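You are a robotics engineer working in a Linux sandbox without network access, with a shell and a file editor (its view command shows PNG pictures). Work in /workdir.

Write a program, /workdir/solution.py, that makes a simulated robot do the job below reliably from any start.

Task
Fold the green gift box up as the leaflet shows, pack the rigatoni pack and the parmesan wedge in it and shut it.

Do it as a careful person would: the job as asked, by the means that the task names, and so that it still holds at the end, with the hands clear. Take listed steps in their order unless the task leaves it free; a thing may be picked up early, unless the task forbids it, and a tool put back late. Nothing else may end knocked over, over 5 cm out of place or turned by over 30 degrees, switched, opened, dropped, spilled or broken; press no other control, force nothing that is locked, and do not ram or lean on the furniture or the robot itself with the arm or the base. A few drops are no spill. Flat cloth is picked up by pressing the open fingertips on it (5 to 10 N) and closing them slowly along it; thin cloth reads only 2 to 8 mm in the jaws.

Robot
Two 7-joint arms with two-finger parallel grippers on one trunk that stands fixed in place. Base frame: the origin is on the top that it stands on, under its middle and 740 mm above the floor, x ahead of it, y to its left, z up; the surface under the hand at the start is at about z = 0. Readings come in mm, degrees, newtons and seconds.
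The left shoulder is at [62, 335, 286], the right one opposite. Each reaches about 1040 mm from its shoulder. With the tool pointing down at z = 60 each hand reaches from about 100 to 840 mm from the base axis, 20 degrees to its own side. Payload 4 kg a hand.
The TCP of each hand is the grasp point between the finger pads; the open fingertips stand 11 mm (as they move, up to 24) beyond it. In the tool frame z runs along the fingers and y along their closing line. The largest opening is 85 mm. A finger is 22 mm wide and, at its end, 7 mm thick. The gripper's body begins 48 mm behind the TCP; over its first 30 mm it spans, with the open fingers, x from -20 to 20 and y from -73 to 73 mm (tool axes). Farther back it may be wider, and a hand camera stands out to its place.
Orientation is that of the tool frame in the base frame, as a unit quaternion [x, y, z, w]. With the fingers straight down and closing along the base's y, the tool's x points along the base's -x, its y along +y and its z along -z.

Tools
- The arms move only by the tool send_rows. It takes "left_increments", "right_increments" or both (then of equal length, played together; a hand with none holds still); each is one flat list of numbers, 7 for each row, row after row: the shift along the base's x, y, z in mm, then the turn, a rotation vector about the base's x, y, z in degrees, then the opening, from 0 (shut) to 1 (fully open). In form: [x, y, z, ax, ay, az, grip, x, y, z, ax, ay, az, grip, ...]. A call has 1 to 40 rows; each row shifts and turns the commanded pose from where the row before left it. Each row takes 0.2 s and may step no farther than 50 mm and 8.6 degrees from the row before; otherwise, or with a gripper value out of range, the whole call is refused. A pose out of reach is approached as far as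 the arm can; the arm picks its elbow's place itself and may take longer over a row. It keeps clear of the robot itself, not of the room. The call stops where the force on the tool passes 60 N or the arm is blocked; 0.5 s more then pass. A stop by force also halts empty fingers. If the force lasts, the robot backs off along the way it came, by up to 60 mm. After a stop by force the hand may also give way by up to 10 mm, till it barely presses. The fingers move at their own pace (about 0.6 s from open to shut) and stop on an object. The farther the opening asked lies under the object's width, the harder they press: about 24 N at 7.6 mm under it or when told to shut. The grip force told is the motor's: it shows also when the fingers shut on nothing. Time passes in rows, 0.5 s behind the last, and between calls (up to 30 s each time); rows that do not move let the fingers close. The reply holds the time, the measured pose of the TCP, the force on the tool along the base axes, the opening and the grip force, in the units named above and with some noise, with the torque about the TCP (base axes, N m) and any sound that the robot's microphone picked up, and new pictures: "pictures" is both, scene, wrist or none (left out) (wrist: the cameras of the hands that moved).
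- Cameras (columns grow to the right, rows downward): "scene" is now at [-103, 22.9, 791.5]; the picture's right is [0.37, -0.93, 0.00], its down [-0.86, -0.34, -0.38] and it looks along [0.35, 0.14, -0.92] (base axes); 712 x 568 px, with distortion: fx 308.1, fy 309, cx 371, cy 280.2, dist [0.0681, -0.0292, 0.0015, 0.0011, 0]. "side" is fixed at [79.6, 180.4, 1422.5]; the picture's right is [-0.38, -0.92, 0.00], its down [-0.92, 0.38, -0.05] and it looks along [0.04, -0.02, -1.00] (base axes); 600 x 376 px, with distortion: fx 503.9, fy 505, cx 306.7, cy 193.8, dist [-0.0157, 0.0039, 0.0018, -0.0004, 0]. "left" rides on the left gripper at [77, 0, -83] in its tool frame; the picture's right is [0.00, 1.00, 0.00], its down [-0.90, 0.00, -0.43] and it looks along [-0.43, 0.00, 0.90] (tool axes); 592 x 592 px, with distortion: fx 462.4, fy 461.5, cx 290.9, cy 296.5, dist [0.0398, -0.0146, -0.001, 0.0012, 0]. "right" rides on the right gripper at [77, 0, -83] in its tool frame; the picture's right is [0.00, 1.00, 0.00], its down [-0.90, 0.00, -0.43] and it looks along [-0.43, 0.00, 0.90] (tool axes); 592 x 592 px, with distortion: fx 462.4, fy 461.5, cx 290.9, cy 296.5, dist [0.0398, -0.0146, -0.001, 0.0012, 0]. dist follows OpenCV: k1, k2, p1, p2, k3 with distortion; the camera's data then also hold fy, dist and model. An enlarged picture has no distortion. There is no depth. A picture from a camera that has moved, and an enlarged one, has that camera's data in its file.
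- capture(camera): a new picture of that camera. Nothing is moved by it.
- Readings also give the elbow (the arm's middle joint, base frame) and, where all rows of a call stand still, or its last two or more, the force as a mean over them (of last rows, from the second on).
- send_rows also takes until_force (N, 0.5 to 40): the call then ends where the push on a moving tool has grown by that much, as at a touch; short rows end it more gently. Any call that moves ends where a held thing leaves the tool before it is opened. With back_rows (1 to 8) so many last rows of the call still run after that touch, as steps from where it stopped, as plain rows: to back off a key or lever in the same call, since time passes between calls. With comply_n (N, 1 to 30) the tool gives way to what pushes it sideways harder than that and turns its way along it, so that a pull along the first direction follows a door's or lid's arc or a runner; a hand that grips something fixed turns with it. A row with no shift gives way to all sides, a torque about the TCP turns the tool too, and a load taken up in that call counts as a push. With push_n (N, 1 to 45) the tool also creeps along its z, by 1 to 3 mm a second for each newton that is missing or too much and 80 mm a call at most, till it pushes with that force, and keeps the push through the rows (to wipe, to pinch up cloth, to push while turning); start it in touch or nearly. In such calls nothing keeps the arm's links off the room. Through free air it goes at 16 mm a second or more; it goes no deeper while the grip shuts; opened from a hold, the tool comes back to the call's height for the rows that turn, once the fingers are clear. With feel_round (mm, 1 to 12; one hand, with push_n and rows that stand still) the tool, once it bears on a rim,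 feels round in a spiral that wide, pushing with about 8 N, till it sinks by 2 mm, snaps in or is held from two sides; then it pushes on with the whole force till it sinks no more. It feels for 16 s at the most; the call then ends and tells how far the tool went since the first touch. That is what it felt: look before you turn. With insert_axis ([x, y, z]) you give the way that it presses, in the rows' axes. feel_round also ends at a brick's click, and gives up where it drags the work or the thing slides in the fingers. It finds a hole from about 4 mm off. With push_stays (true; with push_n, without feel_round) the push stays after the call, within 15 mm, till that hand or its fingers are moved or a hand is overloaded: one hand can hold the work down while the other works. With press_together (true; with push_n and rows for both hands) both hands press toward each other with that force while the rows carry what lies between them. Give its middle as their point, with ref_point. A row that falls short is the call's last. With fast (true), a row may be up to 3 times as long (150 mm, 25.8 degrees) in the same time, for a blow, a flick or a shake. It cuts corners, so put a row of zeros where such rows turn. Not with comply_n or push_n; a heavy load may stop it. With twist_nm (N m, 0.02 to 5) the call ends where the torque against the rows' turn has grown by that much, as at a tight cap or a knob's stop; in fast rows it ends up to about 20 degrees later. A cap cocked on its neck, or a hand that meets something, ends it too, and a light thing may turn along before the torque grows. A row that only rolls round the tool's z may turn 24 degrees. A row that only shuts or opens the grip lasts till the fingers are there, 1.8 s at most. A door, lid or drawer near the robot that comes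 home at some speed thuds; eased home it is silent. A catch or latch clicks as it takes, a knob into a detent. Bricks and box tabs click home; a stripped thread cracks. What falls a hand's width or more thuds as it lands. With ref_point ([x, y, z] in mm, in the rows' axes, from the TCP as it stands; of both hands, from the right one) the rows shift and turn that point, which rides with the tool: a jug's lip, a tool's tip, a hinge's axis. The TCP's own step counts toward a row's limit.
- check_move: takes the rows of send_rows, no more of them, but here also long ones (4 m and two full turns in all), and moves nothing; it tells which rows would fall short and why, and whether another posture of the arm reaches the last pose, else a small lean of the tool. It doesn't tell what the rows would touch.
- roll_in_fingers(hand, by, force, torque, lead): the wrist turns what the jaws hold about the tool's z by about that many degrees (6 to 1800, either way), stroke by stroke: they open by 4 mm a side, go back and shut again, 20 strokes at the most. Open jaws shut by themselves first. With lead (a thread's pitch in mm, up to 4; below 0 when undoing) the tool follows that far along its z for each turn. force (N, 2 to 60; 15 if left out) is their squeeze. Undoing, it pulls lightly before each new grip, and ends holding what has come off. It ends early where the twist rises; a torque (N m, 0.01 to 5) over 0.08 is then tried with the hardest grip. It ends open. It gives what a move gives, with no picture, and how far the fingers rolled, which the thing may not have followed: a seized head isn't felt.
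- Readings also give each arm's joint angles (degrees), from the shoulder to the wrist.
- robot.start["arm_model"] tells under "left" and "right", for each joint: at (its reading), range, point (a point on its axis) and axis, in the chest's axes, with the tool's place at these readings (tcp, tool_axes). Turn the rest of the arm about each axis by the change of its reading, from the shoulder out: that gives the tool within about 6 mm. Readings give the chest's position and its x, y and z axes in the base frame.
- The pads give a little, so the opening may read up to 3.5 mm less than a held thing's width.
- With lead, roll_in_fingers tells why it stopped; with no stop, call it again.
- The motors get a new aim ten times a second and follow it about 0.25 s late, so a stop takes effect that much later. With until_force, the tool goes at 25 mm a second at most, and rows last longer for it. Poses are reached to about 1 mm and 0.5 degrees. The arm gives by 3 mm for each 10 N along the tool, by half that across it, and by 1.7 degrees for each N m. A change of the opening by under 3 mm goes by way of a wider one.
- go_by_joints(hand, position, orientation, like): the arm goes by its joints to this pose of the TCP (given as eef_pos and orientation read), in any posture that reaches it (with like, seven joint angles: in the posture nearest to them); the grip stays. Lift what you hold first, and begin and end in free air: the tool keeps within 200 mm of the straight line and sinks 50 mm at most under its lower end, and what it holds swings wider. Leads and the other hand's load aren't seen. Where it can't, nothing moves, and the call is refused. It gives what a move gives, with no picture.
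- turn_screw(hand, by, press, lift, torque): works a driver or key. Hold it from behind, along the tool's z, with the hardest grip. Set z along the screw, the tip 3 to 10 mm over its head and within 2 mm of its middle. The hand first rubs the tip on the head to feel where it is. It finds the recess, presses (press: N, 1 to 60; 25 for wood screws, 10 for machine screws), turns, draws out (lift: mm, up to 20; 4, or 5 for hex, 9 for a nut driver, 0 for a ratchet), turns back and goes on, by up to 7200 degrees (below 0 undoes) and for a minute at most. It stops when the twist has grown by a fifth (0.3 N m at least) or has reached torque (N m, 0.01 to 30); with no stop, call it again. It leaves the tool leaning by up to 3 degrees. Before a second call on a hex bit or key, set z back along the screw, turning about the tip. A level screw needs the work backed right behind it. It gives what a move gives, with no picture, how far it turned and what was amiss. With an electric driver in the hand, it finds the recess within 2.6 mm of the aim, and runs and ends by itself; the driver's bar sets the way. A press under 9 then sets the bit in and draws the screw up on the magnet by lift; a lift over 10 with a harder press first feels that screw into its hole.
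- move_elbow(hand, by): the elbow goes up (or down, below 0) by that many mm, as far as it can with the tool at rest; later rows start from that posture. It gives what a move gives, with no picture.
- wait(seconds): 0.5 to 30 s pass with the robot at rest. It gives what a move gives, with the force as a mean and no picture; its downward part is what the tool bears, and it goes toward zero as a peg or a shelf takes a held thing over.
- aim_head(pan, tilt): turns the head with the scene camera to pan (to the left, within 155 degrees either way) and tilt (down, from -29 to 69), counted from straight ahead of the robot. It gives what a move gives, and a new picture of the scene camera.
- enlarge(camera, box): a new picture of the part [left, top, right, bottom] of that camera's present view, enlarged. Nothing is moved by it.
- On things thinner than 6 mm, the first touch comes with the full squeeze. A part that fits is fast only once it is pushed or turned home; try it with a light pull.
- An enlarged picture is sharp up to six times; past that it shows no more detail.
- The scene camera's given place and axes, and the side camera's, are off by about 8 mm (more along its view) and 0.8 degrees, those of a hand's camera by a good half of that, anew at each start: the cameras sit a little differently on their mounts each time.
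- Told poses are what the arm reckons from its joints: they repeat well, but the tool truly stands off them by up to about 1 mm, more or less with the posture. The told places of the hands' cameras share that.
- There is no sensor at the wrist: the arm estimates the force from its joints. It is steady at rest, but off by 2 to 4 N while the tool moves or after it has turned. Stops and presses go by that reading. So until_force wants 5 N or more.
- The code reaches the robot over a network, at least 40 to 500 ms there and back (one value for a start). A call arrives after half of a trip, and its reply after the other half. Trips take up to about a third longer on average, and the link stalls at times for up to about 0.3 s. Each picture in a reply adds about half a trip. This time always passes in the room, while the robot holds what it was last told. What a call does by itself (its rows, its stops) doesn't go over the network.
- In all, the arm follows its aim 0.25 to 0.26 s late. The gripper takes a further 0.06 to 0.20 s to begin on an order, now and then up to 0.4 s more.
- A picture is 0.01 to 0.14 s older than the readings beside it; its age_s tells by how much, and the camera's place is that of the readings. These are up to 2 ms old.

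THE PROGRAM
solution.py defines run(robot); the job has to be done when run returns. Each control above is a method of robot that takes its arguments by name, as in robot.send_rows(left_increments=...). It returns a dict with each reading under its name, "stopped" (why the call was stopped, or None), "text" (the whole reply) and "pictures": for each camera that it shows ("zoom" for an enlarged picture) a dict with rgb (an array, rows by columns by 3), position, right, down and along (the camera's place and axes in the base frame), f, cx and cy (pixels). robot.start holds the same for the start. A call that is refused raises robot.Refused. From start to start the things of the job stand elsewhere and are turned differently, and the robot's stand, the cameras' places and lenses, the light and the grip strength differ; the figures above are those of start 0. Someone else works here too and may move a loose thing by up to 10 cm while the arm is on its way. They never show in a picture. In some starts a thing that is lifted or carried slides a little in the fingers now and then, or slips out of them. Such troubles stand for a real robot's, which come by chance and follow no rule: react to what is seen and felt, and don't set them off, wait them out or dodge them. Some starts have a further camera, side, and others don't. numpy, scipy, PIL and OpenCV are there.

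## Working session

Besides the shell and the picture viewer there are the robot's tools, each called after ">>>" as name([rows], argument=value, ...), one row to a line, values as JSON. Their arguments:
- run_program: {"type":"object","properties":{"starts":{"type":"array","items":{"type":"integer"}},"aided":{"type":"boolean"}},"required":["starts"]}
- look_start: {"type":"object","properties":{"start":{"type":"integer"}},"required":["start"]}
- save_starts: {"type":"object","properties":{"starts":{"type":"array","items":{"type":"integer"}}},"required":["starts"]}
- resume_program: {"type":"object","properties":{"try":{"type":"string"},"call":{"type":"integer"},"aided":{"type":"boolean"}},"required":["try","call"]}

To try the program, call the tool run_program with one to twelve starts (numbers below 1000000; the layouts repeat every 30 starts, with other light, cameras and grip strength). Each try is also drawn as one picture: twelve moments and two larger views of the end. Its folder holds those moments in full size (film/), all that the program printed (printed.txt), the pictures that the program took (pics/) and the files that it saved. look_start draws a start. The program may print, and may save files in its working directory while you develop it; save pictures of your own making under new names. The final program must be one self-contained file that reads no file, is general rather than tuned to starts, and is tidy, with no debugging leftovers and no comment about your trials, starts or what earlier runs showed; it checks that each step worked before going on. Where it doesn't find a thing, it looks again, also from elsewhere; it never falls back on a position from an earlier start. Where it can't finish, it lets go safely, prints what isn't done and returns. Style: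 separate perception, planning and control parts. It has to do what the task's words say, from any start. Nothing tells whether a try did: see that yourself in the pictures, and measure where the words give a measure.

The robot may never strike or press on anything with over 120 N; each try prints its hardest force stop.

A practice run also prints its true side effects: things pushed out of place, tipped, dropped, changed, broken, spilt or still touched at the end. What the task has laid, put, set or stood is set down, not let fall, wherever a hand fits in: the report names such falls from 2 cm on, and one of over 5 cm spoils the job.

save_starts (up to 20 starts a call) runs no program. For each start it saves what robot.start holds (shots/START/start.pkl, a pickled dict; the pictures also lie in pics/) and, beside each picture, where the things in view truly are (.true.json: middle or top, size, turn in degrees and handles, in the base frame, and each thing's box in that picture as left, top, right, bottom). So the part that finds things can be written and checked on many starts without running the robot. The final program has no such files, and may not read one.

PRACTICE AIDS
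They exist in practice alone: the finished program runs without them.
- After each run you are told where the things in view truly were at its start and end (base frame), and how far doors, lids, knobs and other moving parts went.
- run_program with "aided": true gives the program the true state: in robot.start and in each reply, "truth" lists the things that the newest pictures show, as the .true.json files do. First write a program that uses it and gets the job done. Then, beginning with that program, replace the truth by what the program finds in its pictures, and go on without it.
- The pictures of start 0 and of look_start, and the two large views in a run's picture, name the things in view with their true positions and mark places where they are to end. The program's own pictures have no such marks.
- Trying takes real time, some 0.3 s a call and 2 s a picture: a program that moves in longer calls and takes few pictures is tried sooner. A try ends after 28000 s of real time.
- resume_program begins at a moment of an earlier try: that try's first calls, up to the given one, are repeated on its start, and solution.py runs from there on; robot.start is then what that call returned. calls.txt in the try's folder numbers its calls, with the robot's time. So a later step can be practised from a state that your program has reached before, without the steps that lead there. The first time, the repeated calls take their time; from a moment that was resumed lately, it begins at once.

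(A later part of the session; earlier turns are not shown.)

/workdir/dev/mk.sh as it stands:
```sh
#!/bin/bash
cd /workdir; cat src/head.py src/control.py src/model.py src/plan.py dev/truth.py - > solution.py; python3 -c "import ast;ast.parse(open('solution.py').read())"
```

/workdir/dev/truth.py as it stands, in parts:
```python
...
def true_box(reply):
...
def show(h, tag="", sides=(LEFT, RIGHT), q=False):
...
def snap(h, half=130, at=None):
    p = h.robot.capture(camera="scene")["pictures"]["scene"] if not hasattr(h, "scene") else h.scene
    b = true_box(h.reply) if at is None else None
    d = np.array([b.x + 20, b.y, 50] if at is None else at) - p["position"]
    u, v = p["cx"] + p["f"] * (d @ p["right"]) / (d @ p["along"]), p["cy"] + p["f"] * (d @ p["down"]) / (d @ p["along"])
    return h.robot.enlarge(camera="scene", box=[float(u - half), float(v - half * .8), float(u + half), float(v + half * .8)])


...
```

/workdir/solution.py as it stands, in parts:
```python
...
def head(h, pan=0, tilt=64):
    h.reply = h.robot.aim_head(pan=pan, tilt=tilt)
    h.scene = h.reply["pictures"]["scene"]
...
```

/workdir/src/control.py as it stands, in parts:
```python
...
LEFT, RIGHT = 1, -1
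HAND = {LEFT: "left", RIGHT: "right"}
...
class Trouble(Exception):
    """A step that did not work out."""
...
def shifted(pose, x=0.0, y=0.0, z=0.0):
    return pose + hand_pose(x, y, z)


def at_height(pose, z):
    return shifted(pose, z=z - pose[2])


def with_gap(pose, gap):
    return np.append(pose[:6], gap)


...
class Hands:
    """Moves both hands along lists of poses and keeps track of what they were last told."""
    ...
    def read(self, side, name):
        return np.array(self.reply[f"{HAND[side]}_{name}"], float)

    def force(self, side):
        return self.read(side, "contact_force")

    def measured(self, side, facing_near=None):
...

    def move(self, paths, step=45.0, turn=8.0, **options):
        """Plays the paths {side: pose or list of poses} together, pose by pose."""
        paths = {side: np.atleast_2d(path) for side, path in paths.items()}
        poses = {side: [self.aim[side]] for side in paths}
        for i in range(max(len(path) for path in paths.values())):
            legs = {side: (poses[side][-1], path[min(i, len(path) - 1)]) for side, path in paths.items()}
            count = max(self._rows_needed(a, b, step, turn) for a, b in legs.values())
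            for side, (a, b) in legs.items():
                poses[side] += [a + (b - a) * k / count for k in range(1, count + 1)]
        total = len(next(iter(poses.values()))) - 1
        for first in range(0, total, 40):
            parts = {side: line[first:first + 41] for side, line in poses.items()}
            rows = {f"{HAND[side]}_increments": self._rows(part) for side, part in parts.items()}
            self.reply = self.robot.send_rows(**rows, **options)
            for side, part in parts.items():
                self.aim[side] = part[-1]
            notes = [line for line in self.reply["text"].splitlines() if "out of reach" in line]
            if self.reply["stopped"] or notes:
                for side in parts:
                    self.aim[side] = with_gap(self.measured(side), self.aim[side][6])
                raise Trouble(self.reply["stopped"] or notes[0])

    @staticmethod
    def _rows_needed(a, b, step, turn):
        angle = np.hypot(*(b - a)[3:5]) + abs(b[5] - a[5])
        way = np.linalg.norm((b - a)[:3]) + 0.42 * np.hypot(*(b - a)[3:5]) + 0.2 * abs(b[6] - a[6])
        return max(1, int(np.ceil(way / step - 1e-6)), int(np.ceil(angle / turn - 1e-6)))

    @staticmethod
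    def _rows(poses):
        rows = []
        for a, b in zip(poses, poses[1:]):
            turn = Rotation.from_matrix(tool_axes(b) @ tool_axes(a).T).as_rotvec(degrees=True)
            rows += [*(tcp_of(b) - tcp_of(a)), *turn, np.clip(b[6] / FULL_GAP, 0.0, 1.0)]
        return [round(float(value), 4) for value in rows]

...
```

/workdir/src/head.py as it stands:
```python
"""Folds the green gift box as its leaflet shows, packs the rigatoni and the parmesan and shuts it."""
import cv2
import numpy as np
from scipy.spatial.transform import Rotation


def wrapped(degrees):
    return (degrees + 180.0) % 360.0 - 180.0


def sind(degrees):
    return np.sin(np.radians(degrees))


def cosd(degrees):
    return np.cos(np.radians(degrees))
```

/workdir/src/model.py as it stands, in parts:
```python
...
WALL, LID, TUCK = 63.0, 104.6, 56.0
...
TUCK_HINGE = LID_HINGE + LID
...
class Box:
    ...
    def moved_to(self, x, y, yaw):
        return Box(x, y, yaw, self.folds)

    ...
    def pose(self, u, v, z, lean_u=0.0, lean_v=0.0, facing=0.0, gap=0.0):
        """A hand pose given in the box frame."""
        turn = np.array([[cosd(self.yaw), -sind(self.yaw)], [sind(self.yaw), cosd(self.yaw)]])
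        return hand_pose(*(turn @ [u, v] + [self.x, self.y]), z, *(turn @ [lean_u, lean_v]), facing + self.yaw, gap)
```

>>> run_program(starts=[4], aided=true)

```text
start 4: the program crashed; ended at 29 s after 4 calls; force stops 0; side effects: none; picture: runs/010_start4/film.png
truly, at the start (base frame, mm): green gift box middle [136.0, -31.0, 2.0], turned -90.0 degrees; rigatoni pack middle [317.0, 268.0, 10.0], turned -164.0 degrees; green gift box inside top [140.0, -31.0, 3.0], turned -90.0 degrees; parmesan wedge middle [370.0, -218.0, 9.0], turned 100.0 degrees; leaflet middle [521.0, 35.0, 133.0], turned -88.0 degrees; green gift box left lid wing middle [306.0, 70.0, 2.0], turned to 0.0 degrees (shut 90.0, open 0.0); green gift box tuck flap middle [386.0, -30.0, 2.0], turned to -0.0 degrees (shut 90.0, open 0.0); green gift box left back ear middle [220.0, 78.0, 2.0], turned to 0.0 degrees (shut 90.0, open 0.0); green gift box right lid wing middle [306.0, -131.0, 2.0], turned to 0.0 degrees (shut 90.0, open 0.0); green gift box lid middle [306.0, -30.0, 2.0], turned to -0.0 degrees (shut 90.0, open 0.0); green gift box back wall middle [222.0, -31.0, 2.0], turned to -0.0 degrees (shut 90.0, open 0.0); green gift box left inner wall middle [136.0, 158.0, 2.0], turned to 0.0 degrees (shut 90.0, open 0.0); green gift box left wall top middle [136.0, 124.0, 2.0], turned to 0.0 degrees (shut 90.0, open 0.0); green gift box right back ear middle [221.0, -139.0, 2.0], turned to 0.0 degrees (shut 90.0, open 0.0); green gift box left outer wall middle [136.0, 89.0, 2.0], turned to -0.0 degrees (shut 90.0, open 0.0)
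truly, at the end (base frame, mm): green gift box middle [136.0, -31.0, 2.0], turned -90.0 degrees; rigatoni pack middle [317.0, 268.0, 10.0], turned -164.0 degrees; green gift box inside top [140.0, -31.0, 3.0], turned -90.0 degrees; parmesan wedge middle [370.0, -218.0, 9.0], turned 100.0 degrees; green gift box right lid wing middle [306.0, -131.0, 2.0], turned to 0.0 degrees (shut 90.0, open 0.0); green gift box right back ear middle [221.0, -139.0, 2.0], turned to 0.0 degrees (shut 90.0, open 0.0); green gift box left lid wing middle [306.0, 70.0, 2.0], turned to 0.0 degrees (shut 90.0, open 0.0); green gift box right inner wall middle [137.0, -220.0, 2.0], turned to 0.0 degrees (shut 90.0, open 0.0); green gift box left back ear middle [220.0, 78.0, 2.0], turned to 0.0 degrees (shut 90.0, open 0.0); green gift box right wall top middle [137.0, -186.0, 2.0], turned to 0.0 degrees (shut 90.0, open 0.0); green gift box left inner wall middle [136.0, 158.0, 2.0], turned to 0.0 degrees (shut 90.0, open 0.0); green gift box right outer wall middle [137.0, -151.0, 2.0], turned to -0.0 degrees (shut 90.0, open 0.0); green gift box left wall top middle [136.0, 124.0, 2.0], turned to 0.0 degrees (shut 90.0, open 0.0); green gift box lid middle [306.0, -30.0, 2.0], turned to -0.0 degrees (shut 90.0, open 0.0); green gift box back wall middle [222.0, -31.0, 2.0], turned to -0.0 degrees (shut 90.0, open 0.0); green gift box left outer wall middle [136.0, 89.0, 2.0], turned to -0.0 degrees (shut 90.0, open 0.0)
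truly, parts that move: green gift box left lid wing turns from 90 (shut) to 0 (open) degrees: 0 at the start, 0 to 0 on the way, 0 at the end; green gift box tuck flap turns from 90 (shut) to 0 (open) degrees: -0 at the start, -0 to -0 on the way, -0 at the end; green gift box left back ear turns from 90 (shut) to 0 (open) degrees: 0 at the start, 0 to 0 on the way, 0 at the end; green gift box right lid wing turns from 90 (shut) to 0 (open) degrees: 0 at the start, 0 to 0 on the way, 0 at the end; green gift box lid turns from 90 (shut) to 0 (open) degrees: -0 at the start, -0 to -0 on the way, -0 at the end; green gift box back wall turns from 90 (shut) to 0 (open) degrees: -0 at the start, -0 to -0 on the way, -0 at the end; green gift box left inner wall turns from 90 (shut) to 0 (open) degrees: 0 at the start, 0 to 0 on the way, 0 at the end; green gift box left wall top turns from 90 (shut) to 0 (open) degrees: 0 at the start, 0 to 0 on the way, 0 at the end
home t=29 |l e=[0.2 0.2 0. ] F=[-2 -3 -1] w=85.1 q=[  15    0  -11  124    0   57 -116] |r e=[ 0.2  0.4 -0.1] F=[-1  3 -4] w=85.1 q=[  11    0  -15  124    0   57 -116] | 136.3,-31.1,0.2,t0 
Traceback (most recent call last):
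  File "solution.py", line 276, in run
    foot = true_things(h.reply)['leaflet']['centre'][0] - 96.5
           ~~~~~~~~~~~~~~~~~~~~^^^^^^^^^^^
KeyError: 'leaflet'
```

```bash
cd /workdir; cat runs/010_start4/calls.txt | cut -c1-150; dev/mk.sh <<'E'
def run(robot):
    h = Hands(robot)
    h.scene = robot.start['pictures']['scene']
    box = true_box(h.reply)
    foot = 424.5
    # drag with the right hand
    H, P = RIGHT, LEFT
    hold = lambda b, z: b.pose(75, H * 45, z, facing=H * 90, gap=85)
    h.move({H: [hold(box, 60), hold(box, 10)]}); h.move({H: hold(box, -2)}, step=5); show(h, 'press', [H])
    goal = box.moved_to(foot - 278 - 25, 0, 0)
    h.move({H: hold(goal, -2)}, step=15); show(h, 'drag', [H], q=True)
    box = true_box(h.reply)
    # edge lift with the inner pad of the far finger
    def grip(out, up, gap=85, lean=3): return box.pose(TUCK_HINGE + out - gap / 2 * cosd(lean), P * 25, 1.5 + up + gap / 2 * sind(lean), lean_u=lean, facing=P * 90, gap=gap)
    def arc(a, L, sq): return (L - sq) * cosd(a) + 1.5 * sind(a), (L - sq) * sind(a) - 1.5 * cosd(a)
    h.move({P: [grip(TUCK + 5, 80), grip(TUCK + 5, 8)]}); show(h, 'above', q=True)
    h.move({P: [grip(TUCK + 5, -1.3), grip(TUCK - 2, -1.3)]}, step=4); show(h, 'squeeze')
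    for a0 in (10, 40):
        h.move({P: [grip(*arc(a, TUCK, 2)) for a in (a0, a0 + 10, a0 + 20)]}); show(h, f'lift{a0+20}', [P])
    h.move({P: [grip(TUCK + 6, 50), grip(TUCK + 6, 6)]}); show(h, 'released', [P])
    a = true_box(h.reply).folds['tuck']
    path = [grip(TUCK * cosd(t) + 1.5 - 1.5*sind(t)*0, TUCK * sind(t) - 14) for t in np.linspace(a, 88, 7)]
    h.move({P: path}); show(h, 'swept', [P])
    h.move({P: [grip(2, 25, 40, 0), grip(2, 13, 20, 0), grip(0, 13, 0, 0)]}, step=8); h.move({P: h.aim[P]}); show(h, 'pinched', [P])
    snap(h)
E
```

```text
1 0.8 s send_rows
2 14.7 s go_by_joints
3 28.3 s go_by_joints
4 29.4 s aim_head
```

>>> resume_program(try="010_start4", call=4, aided=true)

```text
start 4: the program ran to its end; ended at 47 s after 12 calls; force stops 0; side effects: gift box is still touched; gift box lid is still touched; picture: runs/011_start4/film.png
truly, at the start (base frame, mm): green gift box middle [136.0, -31.0, 2.0], turned -90.0 degrees; rigatoni pack middle [317.0, 268.0, 10.0], turned -164.0 degrees; green gift box inside top [140.0, -31.0, 3.0], turned -90.0 degrees; parmesan wedge middle [370.0, -218.0, 9.0], turned 100.0 degrees; leaflet middle [521.0, 35.0, 133.0], turned -88.0 degrees; green gift box left lid wing middle [306.0, 70.0, 2.0], turned to 0.0 degrees (shut 90.0, open 0.0); green gift box tuck flap middle [386.0, -30.0, 2.0], turned to -0.0 degrees (shut 90.0, open 0.0); green gift box left back ear middle [220.0, 78.0, 2.0], turned to 0.0 degrees (shut 90.0, open 0.0); green gift box right lid wing middle [306.0, -131.0, 2.0], turned to 0.0 degrees (shut 90.0, open 0.0); green gift box lid middle [306.0, -30.0, 2.0], turned to -0.0 degrees (shut 90.0, open 0.0); green gift box back wall middle [222.0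, -31.0, 2.0], turned to -0.0 degrees (shut 90.0, open 0.0); green gift box left inner wall middle [136.0, 158.0, 2.0], turned to 0.0 degrees (shut 90.0, open 0.0); green gift box left wall top middle [136.0, 124.0, 2.0], turned to 0.0 degrees (shut 90.0, open 0.0); green gift box right back ear middle [221.0, -139.0, 2.0], turned to 0.0 degrees (shut 90.0, open 0.0); green gift box left outer wall middle [136.0, 89.0, 2.0], turned to -0.0 degrees (shut 90.0, open 0.0)
truly, at the end (base frame, mm): green gift box middle [115.0, -14.0, 2.0], turned -89.0 degrees; rigatoni pack middle [317.0, 268.0, 10.0], turned -164.0 degrees; green gift box inside top [119.0, -14.0, 3.0], turned -89.0 degrees; parmesan wedge middle [370.0, -218.0, 9.0], turned 100.0 degrees; green gift box back wall middle [201.0, -13.0, 2.0], turned to -0.0 degrees (shut 90.0, open 0.0); green gift box tuck flap middle [365.0, -9.0, 2.0], turned to 0.1 degrees (shut 90.0, open 0.0); green gift box right back ear middle [202.0, -121.0, 2.0], turned to 0.4 degrees (shut 90.0, open 0.0); green gift box lid middle [285.0, -11.0, 2.0], turned to 0.0 degrees (shut 90.0, open 0.0); green gift box left lid wing middle [283.0, 89.0, 2.0], turned to 0.2 degrees (shut 90.0, open 0.0); green gift box right lid wing middle [287.0, -111.0, 2.0], turned to 0.6 degrees (shut 90.0, open 0.0); green gift box right outer wall middle [118.0, -134.0, 2.0], turned to 0.0 degrees (shut 90.0, open 0.0); green gift box left back ear middle [197.0, 96.0, 2.0], turned to 0.5 degrees (shut 90.0, open 0.0); green gift box right wall top middle [118.0, -169.0, 2.0], turned to -0.0 degrees (shut 90.0, open 0.0); green gift box front wall middle [30.0, -16.0, 2.0], turned to 0.2 degrees (shut 90.0, open 0.0); leaflet middle [521.0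, 35.0, 133.0], turned -88.0 degrees; green gift box left outer wall middle [113.0, 106.0, 2.0], turned to 0.4 degrees (shut 90.0, open 0.0)
truly, parts that move: green gift box left lid wing turns from 90 (shut) to 0 (open) degrees: 0 at the start, 0 to 0.2 on the way, 0.2 at the end; green gift box tuck flap turns from 90 (shut) to 0 (open) degrees: -0 at the start, -0 to 3.8 on the way, 0.1 at the end; green gift box left back ear turns from 90 (shut) to 0 (open) degrees: 0 at the start, 0 to 0.5 on the way, 0.5 at the end; green gift box right lid wing turns from 90 (shut) to 0 (open) degrees: 0 at the start, 0 to 0.6 on the way, 0.6 at the end; green gift box lid turns from 90 (shut) to 0 (open) degrees: -0 at the start, -0 to 8.4 on the way, 0 at the end; green gift box back wall turns from 90 (shut) to 0 (open) degrees: -0 at the start, -0 to -0 on the way, -0 at the end; green gift box left inner wall turns from 90 (shut) to 0 (open) degrees: 0 at the start, 0 to 0 on the way, 0 at the end; green gift box left wall top turns from 90 (shut) to 0 (open) degrees: 0 at the start, 0 to 0 on the way, 0 at the end
press t=33 |r e=[-0.1  0.   5.2] F=[ 1 -1 10] w=85.5 | 136.1,-31.0,0.3,t0 
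drag t=34 |r e=[ 1.3 -2.4  4.7] F=[ 3 -4 10] w=86.3 q=[  64   35    0  132    3   13 -157] | 128.0,-13.8,0.6,t0 
above t=36 |l e=[-0.7 -0.  -0.7] F=[-2 -2  0] w=85.1 q=[  36   43  -12  105   10   35 -144] |r e=[ 1.2 -2.3  4.6] F=[ 3 -3 10] w=86.3 q=[  64   35    0  132    3   13 -157] | 128.1,-13.7,0.5,t0 
squeeze t=38 |l e=[1.6 1.  0.2] F=[ 3 -2 -1] w=85.1 |r e=[ 0.9 -2.   4.6] F=[ 2 -3 10] w=86.3 | 127.8,-13.4,0.6,t0 
lift30 t=39 |l e=[4.  2.  0.3] F=[ 5 -1 -2] w=85.5 | 126.2,-13.0,0.9,t0 L8 T4
lift60 t=40 |l e=[-0.5  0.2 -0.4] F=[-1 -2  0] w=85.1 | 115.0,-14.3,1.1,t0 
released t=41 |l e=[-0.1 -0.  -0.4] F=[ 0 -1 -1] w=85.1 | 115.0,-14.3,1.1,t0 
swept t=43 |l e=[-0.4  0.4  0.2] F=[-2 -2 -2] w=85.1 | 115.0,-14.3,1.1,t0 
pinched t=47 |l e=[-0.4 -0.5 -0.1] F=[-2 -2 -2] w=0.0 | 115.0,-14.3,1.1,t0
```

```bash
cd /workdir; ls runs/011_start4/film runs/011_start4/pics; cat runs/011_start4/calls.txt
```

```text
runs/011_start4/film:
00_0s.png
01_15s.png
02_15s.png
03_28s.png
04_29s.png
05_29s.png
06_36s.png
07_36s.png
08_41s.png
09_47s.png
10_47s.png
11_47s.png

runs/011_start4/pics:
006_scene.json
006_scene.png
021_zoom.json
021_zoom.png
1 0.8 s send_rows
2 14.7 s go_by_joints
3 28.3 s go_by_joints
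4 29.4 s aim_head
5 31.4 s send_rows
6 32.6 s send_rows
7 33.8 s send_rows
8 36.1 s send_rows
9 37.7 s send_rows
10 38.9 s send_rows
11 40.1 s send_rows
12 41.2 s send_rows
13 43.2 s send_rows
14 45.8 s send_rows
15 46.6 s send_rows
16 46.6 s enlarge
```

View /workdir/runs/011_start4/film.png

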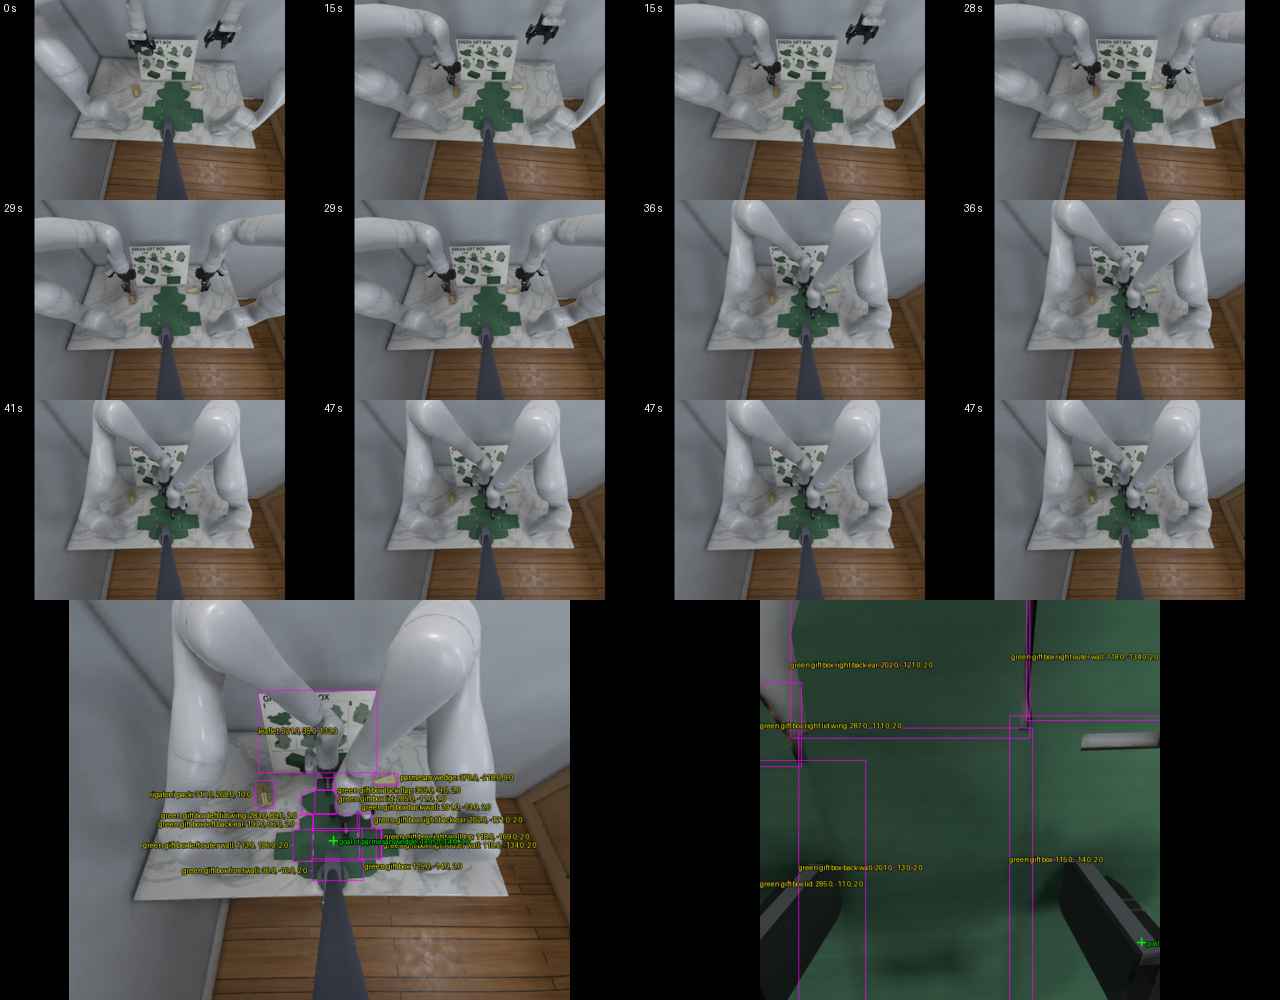

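```bash
cd /workdir; dev/mk.sh <<'E'
def run(robot):
    h = Hands(robot)
    H = RIGHT
    def test(tag, z, step, dy, u=165, **k):
        box = true_box(h.reply)
        p = box.pose(u, -10, 20, **k)
        h.move({H: [p, at_height(p, 8)]}); h.move({H: at_height(p, z)}, step=5); f0 = h.force(H); b0 = true_box(h.reply)
        h.move({H: shifted(h.aim[H], y=dy)}, step=step); b1 = true_box(h.reply)
        e = (h.measured(H) - h.aim[H])[:3]
        print(tag, 'F0', f0, 'F1', h.force(H), 'e', e, 'moved', np.array([b1.x - b0.x, b1.y - b0.y, b1.yaw - b0.yaw]), 'at u', (b1.pose(u, -10, 0) - b0.pose(u, -10, 0))[:2])
        h.move({H: at_height(h.aim[H], 20)})
    test('open slow', -2, 2, 30, facing=-90, gap=85)
    test('open fast', -2, 15, -30, facing=-90, gap=85)
    test('open light', 1.2, 5, 30, facing=-90, gap=85)
    test('open hard', -7, 5, -30, facing=-90, gap=85)
    test('closed', -2, 5, 30, u=70, facing=-90, gap=0)
    test('closed lean', -2, 5, -30, u=70, facing=-90, gap=0, lean_u=15)
    test('open lean', -1, 5, 30, facing=-90, gap=85, lean_v=-20)
    test('open on base', -2, 5, -30, u=75, facing=-90, gap=85)
E
```

```text
(no output)
```

>>> resume_program(try="010_start4", call=4, aided=true)

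```text
start 4: the program crashed; ended at 37 s after 4 calls; force stops 0; side effects: none; picture: runs/012_start4/film.png
truly, at the start (base frame, mm): green gift box middle [136.0, -31.0, 2.0], turned -90.0 degrees; rigatoni pack middle [317.0, 268.0, 10.0], turned -164.0 degrees; green gift box inside top [140.0, -31.0, 3.0], turned -90.0 degrees; parmesan wedge middle [370.0, -218.0, 9.0], turned 100.0 degrees; leaflet middle [521.0, 35.0, 133.0], turned -88.0 degrees; green gift box left lid wing middle [306.0, 70.0, 2.0], turned to 0.0 degrees (shut 90.0, open 0.0); green gift box tuck flap middle [386.0, -30.0, 2.0], turned to -0.0 degrees (shut 90.0, open 0.0); green gift box left back ear middle [220.0, 78.0, 2.0], turned to 0.0 degrees (shut 90.0, open 0.0); green gift box right lid wing middle [306.0, -131.0, 2.0], turned to 0.0 degrees (shut 90.0, open 0.0); green gift box lid middle [306.0, -30.0, 2.0], turned to -0.0 degrees (shut 90.0, open 0.0); green gift box back wall middle [222.0, -31.0, 2.0], turned to -0.0 degrees (shut 90.0, open 0.0); green gift box left inner wall middle [136.0, 158.0, 2.0], turned to 0.0 degrees (shut 90.0, open 0.0); green gift box left wall top middle [136.0, 124.0, 2.0], turned to 0.0 degrees (shut 90.0, open 0.0); green gift box right back ear middle [221.0, -139.0, 2.0], turned to 0.0 degrees (shut 90.0, open 0.0); green gift box left outer wall middle [136.0, 89.0, 2.0], turned to -0.0 degrees (shut 90.0, open 0.0)
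truly, at the end (base frame, mm): green gift box middle [137.0, -11.0, 2.0], turned -89.0 degrees; rigatoni pack middle [317.0, 268.0, 10.0], turned -164.0 degrees; green gift box inside top [141.0, -11.0, 3.0], turned -89.0 degrees; parmesan wedge middle [370.0, -218.0, 9.0], turned 100.0 degrees; green gift box lid middle [306.0, -8.0, 2.0], turned to 0.0 degrees (shut 90.0, open 0.0); green gift box back wall middle [223.0, -10.0, 2.0], turned to -0.0 degrees (shut 90.0, open 0.0); green gift box tuck flap middle [387.0, -7.0, 2.0], turned to 0.1 degrees (shut 90.0, open 0.0); green gift box right lid wing middle [308.0, -109.0, 2.0], turned to 0.2 degrees (shut 90.0, open 0.0); green gift box left lid wing middle [305.0, 92.0, 2.0], turned to 0.1 degrees (shut 90.0, open 0.0); green gift box right back ear middle [223.0, -118.0, 2.0], turned to 0.1 degrees (shut 90.0, open 0.0); green gift box left back ear middle [220.0, 99.0, 2.0], turned to 0.1 degrees (shut 90.0, open 0.0); green gift box right outer wall middle [139.0, -131.0, 2.0], turned to 0.0 degrees (shut 90.0, open 0.0); green gift box left outer wall middle [135.0, 109.0, 2.0], turned to 0.0 degrees (shut 90.0, open 0.0); leaflet middle [521.0, 35.0, 133.0], turned -88.0 degrees; green gift box right wall top middle [139.0, -166.0, 2.0], turned to 0.0 degrees (shut 90.0, open 0.0); green gift box left wall top middle [135.0, 144.0, 2.0], turned to 0.0 degrees (shut 90.0, open 0.0)
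truly, parts that move: green gift box left lid wing turns from 90 (shut) to 0 (open) degrees: 0 at the start, 0 to 0.1 on the way, 0.1 at the end; green gift box tuck flap turns from 90 (shut) to 0 (open) degrees: -0 at the start, -0 to 0.1 on the way, 0.1 at the end; green gift box left back ear turns from 90 (shut) to 0 (open) degrees: 0 at the start, 0 to 0.1 on the way, 0.1 at the end; green gift box right lid wing turns from 90 (shut) to 0 (open) degrees: 0 at the start, 0 to 0.2 on the way, 0.2 at the end; green gift box lid turns from 90 (shut) to 0 (open) degrees: -0 at the start, -0 to -0 on the way, 0 at the end; green gift box back wall turns from 90 (shut) to 0 (open) degrees: -0 at the start, -0 to -0 on the way, -0 at the end; green gift box left inner wall turns from 90 (shut) to 0 (open) degrees: 0 at the start, 0 to 0 on the way, 0 at the end; green gift box left wall top turns from 90 (shut) to 0 (open) degrees: 0 at the start, 0 to 0 on the way, 0 at the end
open slow F0 [-0.7 -0.5  8.6] F1 [-1.2 -2.7  7.2] e [ 1.4 -2.   3.5] moved [ 0.8 20.2  0.5] at u [ 0.8 21.7]
Traceback (most recent call last):
  File "solution.py", line 281, in run
    test('open slow', -2, 2, 30, facing=-90, gap=85)
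    ~~~~^^^^^^^^^^^^^^^^^^^^^^^^^^^^^^^^^^^^^^^^^^^^
  File "solution.py", line 280, in test
    h.move({H: at_height(h.aim[H], 20)})
    ~~~~~~^^^^^^^^^^^^^^^^^^^^^^^^^^^^^^
  File "solution.py", line 113, in move
    raise Trouble(self.reply["stopped"] or notes[0])
<run_path>.Trouble: stopped in row 1 (right hand): the held thing left the tool; the commanded pose is now the measured one
```

```bash
cd /workdir; python3 - <<'E'
s=open('src/control.py').read()
a=s.index("    def move(self"); b=s.index("    @staticmethod\n    def _rows_needed")
s=s[:a]+'''    def move(self, paths, step=45.0, turn=8.0, carrying=False, **options):
        """Plays the paths {side: pose or list of poses} together, pose by pose."""
        paths = {side: np.atleast_2d(path) for side, path in paths.items()}
        todo = {side: [self.aim[side]] for side in paths}
        for i in range(max(len(path) for path in paths.values())):
            legs = {side: (todo[side][-1], path[min(i, len(path) - 1)]) for side, path in paths.items()}
            count = max(self._rows_needed(a, b, step, turn) for a, b in legs.values())
            for side, (a, b) in legs.items():
                todo[side] += [a + (b - a) * k / count for k in range(1, count + 1)]
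        total, done = len(next(iter(todo.values()))) - 1, 0
        while done < total:
            parts = {side: [self.aim[side], *line[done + 1:done + 41]] for side, line in todo.items()}
            rows = {f"{HAND[side]}_increments": self._rows(part) for side, part in parts.items()}
            self.reply = self.robot.send_rows(**rows, **options)
            notes = [line for line in self.reply["text"].splitlines() if "out of reach" in line]
            stop = self.reply["stopped"] or (notes[0] if notes else None)
            for side, part in parts.items():
                self.aim[side] = with_gap(self.measured(side), part[-1][6]) if stop else part[-1]
            if not stop:
                done += 40
            elif "left the tool" in stop and not carrying:
                done += int(re.search(r"row (\\d+)", stop).group(1)) - 1
            else:
                raise Trouble(stop)

'''+s[b:]
open('src/control.py','w').write(s)
s=open('src/head.py').read().replace("import cv2","import re\n\nimport cv2")
open('src/head.py','w').write(s)
E
sed -n '/^def run/,$p' solution.py > /tmp/run.py; dev/mk.sh < /tmp/run.py
```

```text
(no output)
```

>>> resume_program(try="010_start4", call=4, aided=true)

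```text
start 4: the program ran to its end; ended at 74 s after 36 calls; force stops 0; side effects: none; picture: runs/013_start4/film.png
truly, at the start (base frame, mm): green gift box middle [136.0, -31.0, 2.0], turned -90.0 degrees; rigatoni pack middle [317.0, 268.0, 10.0], turned -164.0 degrees; green gift box inside top [140.0, -31.0, 3.0], turned -90.0 degrees; parmesan wedge middle [370.0, -218.0, 9.0], turned 100.0 degrees; leaflet middle [521.0, 35.0, 133.0], turned -88.0 degrees; green gift box left lid wing middle [306.0, 70.0, 2.0], turned to 0.0 degrees (shut 90.0, open 0.0); green gift box tuck flap middle [386.0, -30.0, 2.0], turned to -0.0 degrees (shut 90.0, open 0.0); green gift box left back ear middle [220.0, 78.0, 2.0], turned to 0.0 degrees (shut 90.0, open 0.0); green gift box right lid wing middle [306.0, -131.0, 2.0], turned to 0.0 degrees (shut 90.0, open 0.0); green gift box lid middle [306.0, -30.0, 2.0], turned to -0.0 degrees (shut 90.0, open 0.0); green gift box back wall middle [222.0, -31.0, 2.0], turned to -0.0 degrees (shut 90.0, open 0.0); green gift box left inner wall middle [136.0, 158.0, 2.0], turned to 0.0 degrees (shut 90.0, open 0.0); green gift box left wall top middle [136.0, 124.0, 2.0], turned to 0.0 degrees (shut 90.0, open 0.0); green gift box right back ear middle [221.0, -139.0, 2.0], turned to 0.0 degrees (shut 90.0, open 0.0); green gift box left outer wall middle [136.0, 89.0, 2.0], turned to -0.0 degrees (shut 90.0, open 0.0)
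truly, at the end (base frame, mm): green gift box middle [145.0, -17.0, 2.0], turned -90.0 degrees; rigatoni pack middle [317.0, 268.0, 10.0], turned -164.0 degrees; green gift box inside top [149.0, -17.0, 3.0], turned -90.0 degrees; parmesan wedge middle [370.0, -218.0, 9.0], turned 100.0 degrees; green gift box back wall middle [230.0, -17.0, 2.0], turned to -0.0 degrees (shut 90.0, open 0.0); green gift box right back ear middle [229.0, -126.0, 2.0], turned to 0.4 degrees (shut 90.0, open 0.0); green gift box lid middle [314.0, -17.0, 2.0], turned to 0.0 degrees (shut 90.0, open 0.0); green gift box right outer wall middle [145.0, -137.0, 2.0], turned to 0.1 degrees (shut 90.0, open 0.0); green gift box right lid wing middle [315.0, -117.0, 2.0], turned to 0.5 degrees (shut 90.0, open 0.0); green gift box left back ear middle [228.0, 92.0, 2.0], turned to 0.5 degrees (shut 90.0, open 0.0); green gift box right wall top middle [145.0, -172.0, 2.0], turned to 0.0 degrees (shut 90.0, open 0.0); green gift box left lid wing middle [314.0, 84.0, 2.0], turned to 0.6 degrees (shut 90.0, open 0.0); green gift box left outer wall middle [144.0, 103.0, 2.0], turned to 0.0 degrees (shut 90.0, open 0.0); green gift box front wall middle [60.0, -18.0, 2.0], turned to 0.1 degrees (shut 90.0, open 0.0); green gift box tuck flap middle [394.0, -16.0, 2.0], turned to 0.2 degrees (shut 90.0, open 0.0); green gift box right front ear middle [61.0, -126.0, 2.0], turned to 0.1 degrees (shut 90.0, open 0.0)
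truly, parts that move: green gift box left lid wing turns from 90 (shut) to 0 (open) degrees: 0 at the start, 0 to 0.6 on the way, 0.6 at the end; green gift box tuck flap turns from 90 (shut) to 0 (open) degrees: -0 at the start, -0 to 0.2 on the way, 0.2 at the end; green gift box left back ear turns from 90 (shut) to 0 (open) degrees: 0 at the start, 0 to 0.5 on the way, 0.5 at the end; green gift box right lid wing turns from 90 (shut) to 0 (open) degrees: 0 at the start, 0 to 0.5 on the way, 0.5 at the end; green gift box lid turns from 90 (shut) to 0 (open) degrees: -0 at the start, -0 to 0.1 on the way, 0 at the end; green gift box back wall turns from 90 (shut) to 0 (open) degrees: -0 at the start, -0 to 0.1 on the way, -0 at the end; green gift box left inner wall turns from 90 (shut) to 0 (open) degrees: 0 at the start, 0 to 0 on the way, 0 at the end; green gift box left wall top turns from 90 (shut) to 0 (open) degrees: 0 at the start, 0 to 0 on the way, 0 at the end
open slow F0 [-0.4 -0.4  8.6] F1 [ 0.2 -3.   7.2] e [ 1.1 -2.1  4. ] moved [-0.1 23.1  0.6] at u [-0.  24.8]
open fast F0 [-3.2  0.  11.1] F1 [-2.8  8.9  6.7] e [1.1 5.2 4.6] moved [  2.8 -13.3  -0.8] at u [  2.7 -15.5]
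open light F0 [0.3 2.1 4.4] F1 [-0.6 -2.   4.4] e [-0.4 -2.1  1.9] moved [ 0.3 19.2  1. ] at u [ 0.4 21.9]
open hard F0 [-3.3 -0.7 19.9] F1 [-2.4 12.1 16.6] e [1.8 7.9 9. ] moved [  2.9 -14.   -0.6] at u [  2.8 -15.6]
closed F0 [-0.3  1.3  9.4] F1 [-0.5 -4.3 11.1] e [ 0.1 -3.2  4.8] moved [-0.  13.8 -0. ] at u [-0.  13.8]
closed lean F0 [-3.   1.6  9.5] F1 [-2.9  8.1  5.7] e [1.5 3.8 5.5] moved [  1.  -15.2  -0.2] at u [  1.  -15.4]
open lean F0 [-2.  -0.6 14. ] F1 [ 1.  -4.5 10. ] e [ 0.9 -2.9  5.8] moved [ 0.4 18.9  0.5] at u [ 0.5 20.4]
open on base F0 [-1.1 -1.4 12.4] F1 [-1.7  8.5  8.2] e [1.3 5.7 4.5] moved [  1.7 -16.6  -0.3] at u [  1.6 -16.9]
```

```bash
cd /workdir
dev/mk.sh <<'E'
def run(robot):
    h = Hands(robot)
    h.scene = robot.start['pictures']['scene']
    box = true_box(h.reply)
    H, P = RIGHT, LEFT
    hold = lambda b, z: b.pose(175, H * 100, z, lean_v=H * 8, facing=H * 90, gap=0)
    h.move({H: [hold(box, 60), hold(box, 10)]}); h.move({H: hold(box, -1)}, step=5)
    h.move({H: shifted(h.aim[H], x=-28)}, step=2); show(h, 'drag', [H], q=True)
    box = true_box(h.reply)
    h.move({H: [at_height(h.aim[H], 8), hold(box, 8), hold(box, -5)]}, step=6); show(h, 'hold', [H])
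    def grip(out, up, gap=85, lean=3): return box.pose(TUCK_HINGE + out - gap / 2 * cosd(lean), P * 30, 1.5 + up + gap / 2 * sind(lean), lean_u=lean, facing=P * 90, gap=gap)
    def arc(a, L, sq): return (L - sq) * cosd(a) + 1.5 * sind(a), (L - sq) * sind(a) - 1.5 * cosd(a)
    h.move({P: [grip(TUCK + 5, 80), grip(TUCK + 5, 8)]})
    h.move({P: [grip(TUCK + 5, -1.3), grip(TUCK - 2.5, -1.3)]}, step=4); show(h, 'squeeze')
    for a0 in (5, 20, 35):
        h.move({P: [grip(*arc(a, TUCK, 2.5)) for a in (a0, a0 + 5, a0 + 10)]}); show(h, f'lift{a0+10}', [P])
    h.move({P: [grip(*arc(a, TUCK, 2.5)) for a in (50, 55)]}); show(h, 'lift55', [P])
    h.move({P: grip(20, 43)}, step=4); show(h, 'push20', [P])
    h.move({P: grip(2, 43)}, step=5); show(h, 'push2', [P])
    h.move({P: [grip(2, 25, 40, 0), grip(2, 11, 20, 0), grip(1.5, 11, 0, 0)]}, step=8); h.move({P: h.aim[P]}); show(h, 'pinched')
    snap(h)
E
```

```text
(no output)
```

>>> resume_program(try="010_start4", call=4, aided=true)

```text
start 4: the program ran to its end; ended at 52 s after 15 calls; force stops 0; side effects: gift box right dust is still touched; picture: runs/014_start4/film.png
truly, at the start (base frame, mm): green gift box middle [136.0, -31.0, 2.0], turned -90.0 degrees; rigatoni pack middle [317.0, 268.0, 10.0], turned -164.0 degrees; green gift box inside top [140.0, -31.0, 3.0], turned -90.0 degrees; parmesan wedge middle [370.0, -218.0, 9.0], turned 100.0 degrees; leaflet middle [521.0, 35.0, 133.0], turned -88.0 degrees; green gift box left lid wing middle [306.0, 70.0, 2.0], turned to 0.0 degrees (shut 90.0, open 0.0); green gift box tuck flap middle [386.0, -30.0, 2.0], turned to -0.0 degrees (shut 90.0, open 0.0); green gift box left back ear middle [220.0, 78.0, 2.0], turned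 to 0.0 degrees (shut 90.0, open 0.0); green gift box right lid wing middle [306.0, -131.0, 2.0], turned to 0.0 degrees (shut 90.0, open 0.0); green gift box lid middle [306.0, -30.0, 2.0], turned to -0.0 degrees (shut 90.0, open 0.0); green gift box back wall middle [222.0, -31.0, 2.0], turned to -0.0 degrees (shut 90.0, open 0.0); green gift box left inner wall middle [136.0, 158.0, 2.0], turned to 0.0 degrees (shut 90.0, open 0.0); green gift box left wall top middle [136.0, 124.0, 2.0], turned to 0.0 degrees (shut 90.0, open 0.0); green gift box right back ear middle [221.0, -139.0, 2.0], turned to 0.0 degrees (shut 90.0, open 0.0); green gift box left outer wall middle [136.0, 89.0, 2.0], turned to -0.0 degrees (shut 90.0, open 0.0)
truly, at the end (base frame, mm): green gift box middle [114.0, -28.0, 2.0], turned -91.0 degrees; rigatoni pack middle [317.0, 268.0, 10.0], turned -164.0 degrees; green gift box inside top [118.0, -28.0, 3.0], turned -91.0 degrees; parmesan wedge middle [370.0, -218.0, 9.0], turned 100.0 degrees; green gift box right lid wing middle [282.0, -130.0, 1.0], turned to -0.1 degrees (shut 90.0, open 0.0); green gift box tuck flap middle [363.0, -31.0, 2.0], turned to 0.1 degrees (shut 90.0, open 0.0); green gift box lid middle [283.0, -30.0, 2.0], turned to 0.4 degrees (shut 90.0, open 0.0); green gift box right back ear middle [197.0, -138.0, 2.0], turned to 0.8 degrees (shut 90.0, open 0.0); green gift box left lid wing middle [285.0, 70.0, 2.0], turned to 0.0 degrees (shut 90.0, open 0.0); green gift box back wall middle [200.0, -29.0, 2.0], turned to -0.6 degrees (shut 90.0, open 0.0); green gift box left back ear middle [199.0, 80.0, 2.0], turned to -0.0 degrees (shut 90.0, open 0.0); leaflet middle [521.0, 35.0, 133.0], turned -88.0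 degrees; green gift box right outer wall middle [113.0, -148.0, 2.0], turned to 0.2 degrees (shut 90.0, open 0.0); green gift box right wall top middle [112.0, -183.0, 2.0], turned to 0.3 degrees (shut 90.0, open 0.0); green gift box right inner wall middle [112.0, -217.0, 2.0], turned to 0.2 degrees (shut 90.0, open 0.0); green gift box left outer wall middle [115.0, 92.0, 2.0], turned to 0.1 degrees (shut 90.0, open 0.0)
truly, parts that move: green gift box left lid wing turns from 90 (shut) to 0 (open) degrees: 0 at the start, 0 to 0.1 on the way, 0 at the end; green gift box tuck flap turns from 90 (shut) to 0 (open) degrees: -0 at the start, -0 to 7.3 on the way, 0.1 at the end; green gift box left back ear turns from 90 (shut) to 0 (open) degrees: 0 at the start, 0 to 0 on the way, -0 at the end; green gift box right lid wing turns from 90 (shut) to 0 (open) degrees: 0 at the start, -0.1 to 2.2 on the way, -0.1 at the end; green gift box lid turns from 90 (shut) to 0 (open) degrees: -0 at the start, -0 to 0.4 on the way, 0.4 at the end; green gift box back wall turns from 90 (shut) to 0 (open) degrees: -0 at the start, -0.6 to -0 on the way, -0.6 at the end; green gift box left inner wall turns from 90 (shut) to 0 (open) degrees: 0 at the start, 0 to 0 on the way, 0 at the end; green gift box left wall top turns from 90 (shut) to 0 (open) degrees: 0 at the start, 0 to 0 on the way, 0 at the end
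drag t=36 |r e=[5.  1.7 5.1] F=[7 2 9] w=0.0 q=[  25   32  -12  139   -2    4 -123] | 117.8,-25.0,-1.3,t0 
hold t=38 |r e=[0.4 0.1 8.9] F=[-4  2 23] w=0.0 | 116.1,-24.9,-1.5,t0 
squeeze t=42 |l e=[1.3 0.7 0.3] F=[ 2 -2  0] w=85.1 |r e=[0.5 0.1 8.9] F=[-4  2 23] w=0.0 | 116.2,-24.8,-1.6,t0 
lift15 t=43 |l e=[ 1.2  0.5 -1.2] F=[ 2  0 -2] w=85.1 | 115.4,-25.7,-1.3,t2 T7 rEb2 rW2 rO2
lift30 t=44 |l e=[-1.  -0.2  0.2] F=[-1 -3 -2] w=85.1 | 113.8,-27.8,-0.6,t0 
lift45 t=45 |l e=[-0.5  0.2 -0.5] F=[-2 -3 -1] w=85.1 | 113.8,-27.8,-0.6,t0 
lift55 t=46 |l e=[-0.4 -0.1  0. ] F=[-1 -1 -1] w=85.1 | 113.8,-27.8,-0.6,t0 
push20 t=47 |l e=[-0.6  0.6  0. ] F=[-1 -2 -3] w=85.1 | 113.8,-27.8,-0.6,t0 
push2 t=49 |l e=[-0.6  1.  -0.4] F=[ 0 -3 -1] w=85.1 | 113.8,-27.8,-0.6,t0 
pinched t=52 |l e=[-0.1  0.2 -0. ] F=[-1 -1  0] w=0.0 |r e=[0.3 0.1 8.9] F=[-5  2 23] w=0.0 | 113.8,-28.0,-0.6,t0
```

```bash
cd /workdir; dev/mk.sh <<'E'
def run(robot):
    h = Hands(robot)
    h.scene = robot.start['pictures']['scene']
    box = true_box(h.reply)
    H, P = RIGHT, LEFT
    hold = lambda b, z: b.pose(145, 0, z, lean_u=-8, facing=-H * 180, gap=85)
    h.move({H: [hold(box, 60), hold(box, 10)]}); h.move({H: hold(box, -2)}, step=5)
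    h.move({H: shifted(h.aim[H], x=-25, y=30)}, step=2); show(h, 'drag', [H], q=True)
    box = true_box(h.reply)
    h.move({H: [at_height(h.aim[H], 8), hold(box, 8), hold(box, -6)]}, step=6); show(h, 'hold', [H])
    box = true_box(h.reply)
    def grip(out, up, gap=40, lean=6): return box.pose(TUCK_HINGE + out - gap / 2 * cosd(lean), 0, 1.5 + up + gap / 2 * sind(lean), lean_u=lean, facing=P * 90, gap=gap)
    def arc(a, L, sq): return (L - sq) * cosd(a) + 1.5 * sind(a), (L - sq) * sind(a) - 1.5 * cosd(a)
    h.move({P: [grip(TUCK + 5, 80), grip(TUCK + 5, 8)]})
    h.move({P: [grip(TUCK + 5, -0.8), grip(TUCK - 3, -0.8)]}, step=4); show(h, 'squeeze')
    for a0 in (5, 20, 35):
        h.move({P: [grip(*arc(a, TUCK, 3)) for a in (a0, a0 + 5, a0 + 10)]}); show(h, f'lift{a0+10}', [P])
    h.move({P: [grip(*arc(a, TUCK, 3)) for a in (50, 55)]}); show(h, 'lift55', [P])
    h.move({P: grip(20, 42)}, step=4); show(h, 'push20', [P])
    h.move({P: grip(2, 42)}, step=5); show(h, 'push2', [P])
    h.move({P: [grip(2, 25, 30, 3), grip(2, 11, 16, 0), grip(1.5, 11, 0, 0)]}, step=8); h.move({P: h.aim[P]}); show(h, 'pinched')
    snap(h)
E
```

```text
(no output)
```

>>> resume_program(try="010_start4", call=4, aided=true)

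```text
start 4: the program ran to its end; ended at 60 s after 16 calls; force stops 0; side effects: gift box lid is still touched; picture: runs/015_start4/film.png
truly, at the start (base frame, mm): green gift box middle [136.0, -31.0, 2.0], turned -90.0 degrees; rigatoni pack middle [317.0, 268.0, 10.0], turned -164.0 degrees; green gift box inside top [140.0, -31.0, 3.0], turned -90.0 degrees; parmesan wedge middle [370.0, -218.0, 9.0], turned 100.0 degrees; leaflet middle [521.0, 35.0, 133.0], turned -88.0 degrees; green gift box left lid wing middle [306.0, 70.0, 2.0], turned to 0.0 degrees (shut 90.0, open 0.0); green gift box tuck flap middle [386.0, -30.0, 2.0], turned to -0.0 degrees (shut 90.0, open 0.0); green gift box left back ear middle [220.0, 78.0, 2.0], turned to 0.0 degrees (shut 90.0, open 0.0); green gift box right lid wing middle [306.0, -131.0, 2.0], turned to 0.0 degrees (shut 90.0, open 0.0); green gift box lid middle [306.0, -30.0, 2.0], turned to -0.0 degrees (shut 90.0, open 0.0); green gift box back wall middle [222.0, -31.0, 2.0], turned to -0.0 degrees (shut 90.0, open 0.0); green gift box left inner wall middle [136.0, 158.0, 2.0], turned to 0.0 degrees (shut 90.0, open 0.0); green gift box left wall top middle [136.0, 124.0, 2.0], turned to 0.0 degrees (shut 90.0, open 0.0); green gift box right back ear middle [221.0, -139.0, 2.0], turned to 0.0 degrees (shut 90.0, open 0.0); green gift box left outer wall middle [136.0, 89.0, 2.0], turned to -0.0 degrees (shut 90.0, open 0.0)
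truly, at the end (base frame, mm): green gift box middle [112.0, -13.0, 2.0], turned -89.0 degrees; rigatoni pack middle [317.0, 268.0, 10.0], turned -164.0 degrees; green gift box inside top [116.0, -13.0, 3.0], turned -89.0 degrees; parmesan wedge middle [370.0, -218.0, 9.0], turned 100.0 degrees; green gift box lid middle [281.0, -9.0, 1.0], turned to 0.1 degrees (shut 90.0, open 0.0); green gift box tuck flap middle [362.0, -7.0, 2.0], turned to 0.0 degrees (shut 90.0, open 0.0); green gift box back wall middle [198.0, -11.0, 1.0], turned to -0.1 degrees (shut 90.0, open 0.0); green gift box right lid wing middle [284.0, -109.0, 2.0], turned to 0.4 degrees (shut 90.0, open 0.0); green gift box left lid wing middle [279.0, 91.0, 2.0], turned to 0.3 degrees (shut 90.0, open 0.0); green gift box right back ear middle [199.0, -120.0, 2.0], turned to 0.4 degrees (shut 90.0, open 0.0); green gift box left back ear middle [194.0, 98.0, 2.0], turned to 0.2 degrees (shut 90.0, open 0.0); leaflet middle [521.0, 35.0, 133.0], turned -88.0 degrees; green gift box right outer wall middle [115.0, -133.0, 2.0], turned to 0.0 degrees (shut 90.0, open 0.0); green gift box left outer wall middle [109.0, 107.0, 2.0], turned to -0.0 degrees (shut 90.0, open 0.0); green gift box right wall top middle [116.0, -168.0, 2.0], turned to -0.0 degrees (shut 90.0, open 0.0); green gift box left wall top middle [108.0, 142.0, 2.0], turned to 0.0 degrees (shut 90.0, open 0.0)
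truly, parts that move: green gift box left lid wing turns from 90 (shut) to 0 (open) degrees: 0 at the start, 0 to 0.3 on the way, 0.3 at the end; green gift box tuck flap turns from 90 (shut) to 0 (open) degrees: -0 at the start, -0 to 0.6 on the way, 0 at the end; green gift box left back ear turns from 90 (shut) to 0 (open) degrees: 0 at the start, 0 to 0.2 on the way, 0.2 at the end; green gift box right lid wing turns from 90 (shut) to 0 (open) degrees: 0 at the start, 0 to 0.4 on the way, 0.4 at the end; green gift box lid turns from 90 (shut) to 0 (open) degrees: -0 at the start, -0 to 0.1 on the way, 0.1 at the end; green gift box back wall turns from 90 (shut) to 0 (open) degrees: -0 at the start, -0.1 to -0 on the way, -0.1 at the end; green gift box left inner wall turns from 90 (shut) to 0 (open) degrees: 0 at the start, 0 to 0 on the way, 0 at the end; green gift box left wall top turns from 90 (shut) to 0 (open) degrees: 0 at the start, 0 to 0 on the way, 0 at the end
drag t=43 |r e=[ 4.  -1.5  5.7] F=[ 6 -5 14] w=86.6 q=[ 35  48 -44 121  70  42  51] | 118.2,-14.0,0.9,t0 
hold t=46 |r e=[ 0.9 -0.  10.3] F=[-3 -4 28] w=85.5 | 116.7,-13.0,0.9,t0 
squeeze t=50 |l e=[ 2.5 -0.1  0.4] F=[ 3 -1  0] w=40.7 |r e=[ 0.9  0.1 10.3] F=[-2 -3 26] w=85.5 | 116.6,-13.0,0.9,t0 
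lift15 t=51 |l e=[-0.1 -0.1  0.4] F=[-1 -1 -1] w=40.3 | 116.6,-13.0,0.9,t0 
lift30 t=52 |l e=[0.1 0.2 0.3] F=[-1 -1 -2] w=40.3 | 116.6,-13.0,0.9,t0 
lift45 t=54 |l e=[-0.1  0.4  0.2] F=[-1 -1 -1] w=40.3 | 116.6,-13.0,0.9,t0 
lift55 t=55 |l e=[ 1.1  0.5 -0.5] F=[ 0 -2 -1] w=40.3 | 116.6,-13.0,0.9,t0 
push20 t=56 |l e=[6.1 0.4 0.9] F=[12 -1 -1] w=39.5 | 116.6,-13.0,0.9,t0 
push2 t=57 |l e=[15.2  2.2  2.2] F=[24  1  0] w=38.0 | 112.0,-13.1,1.4,t0 
pinched t=60 |l e=[ 9.7 -2.6 10.4] F=[18 -1 15] w=0.0 |r e=[-3.7  1.7 10.1] F=[-12  -1  25] w=85.9 | 112.0,-13.1,1.4,t0
```

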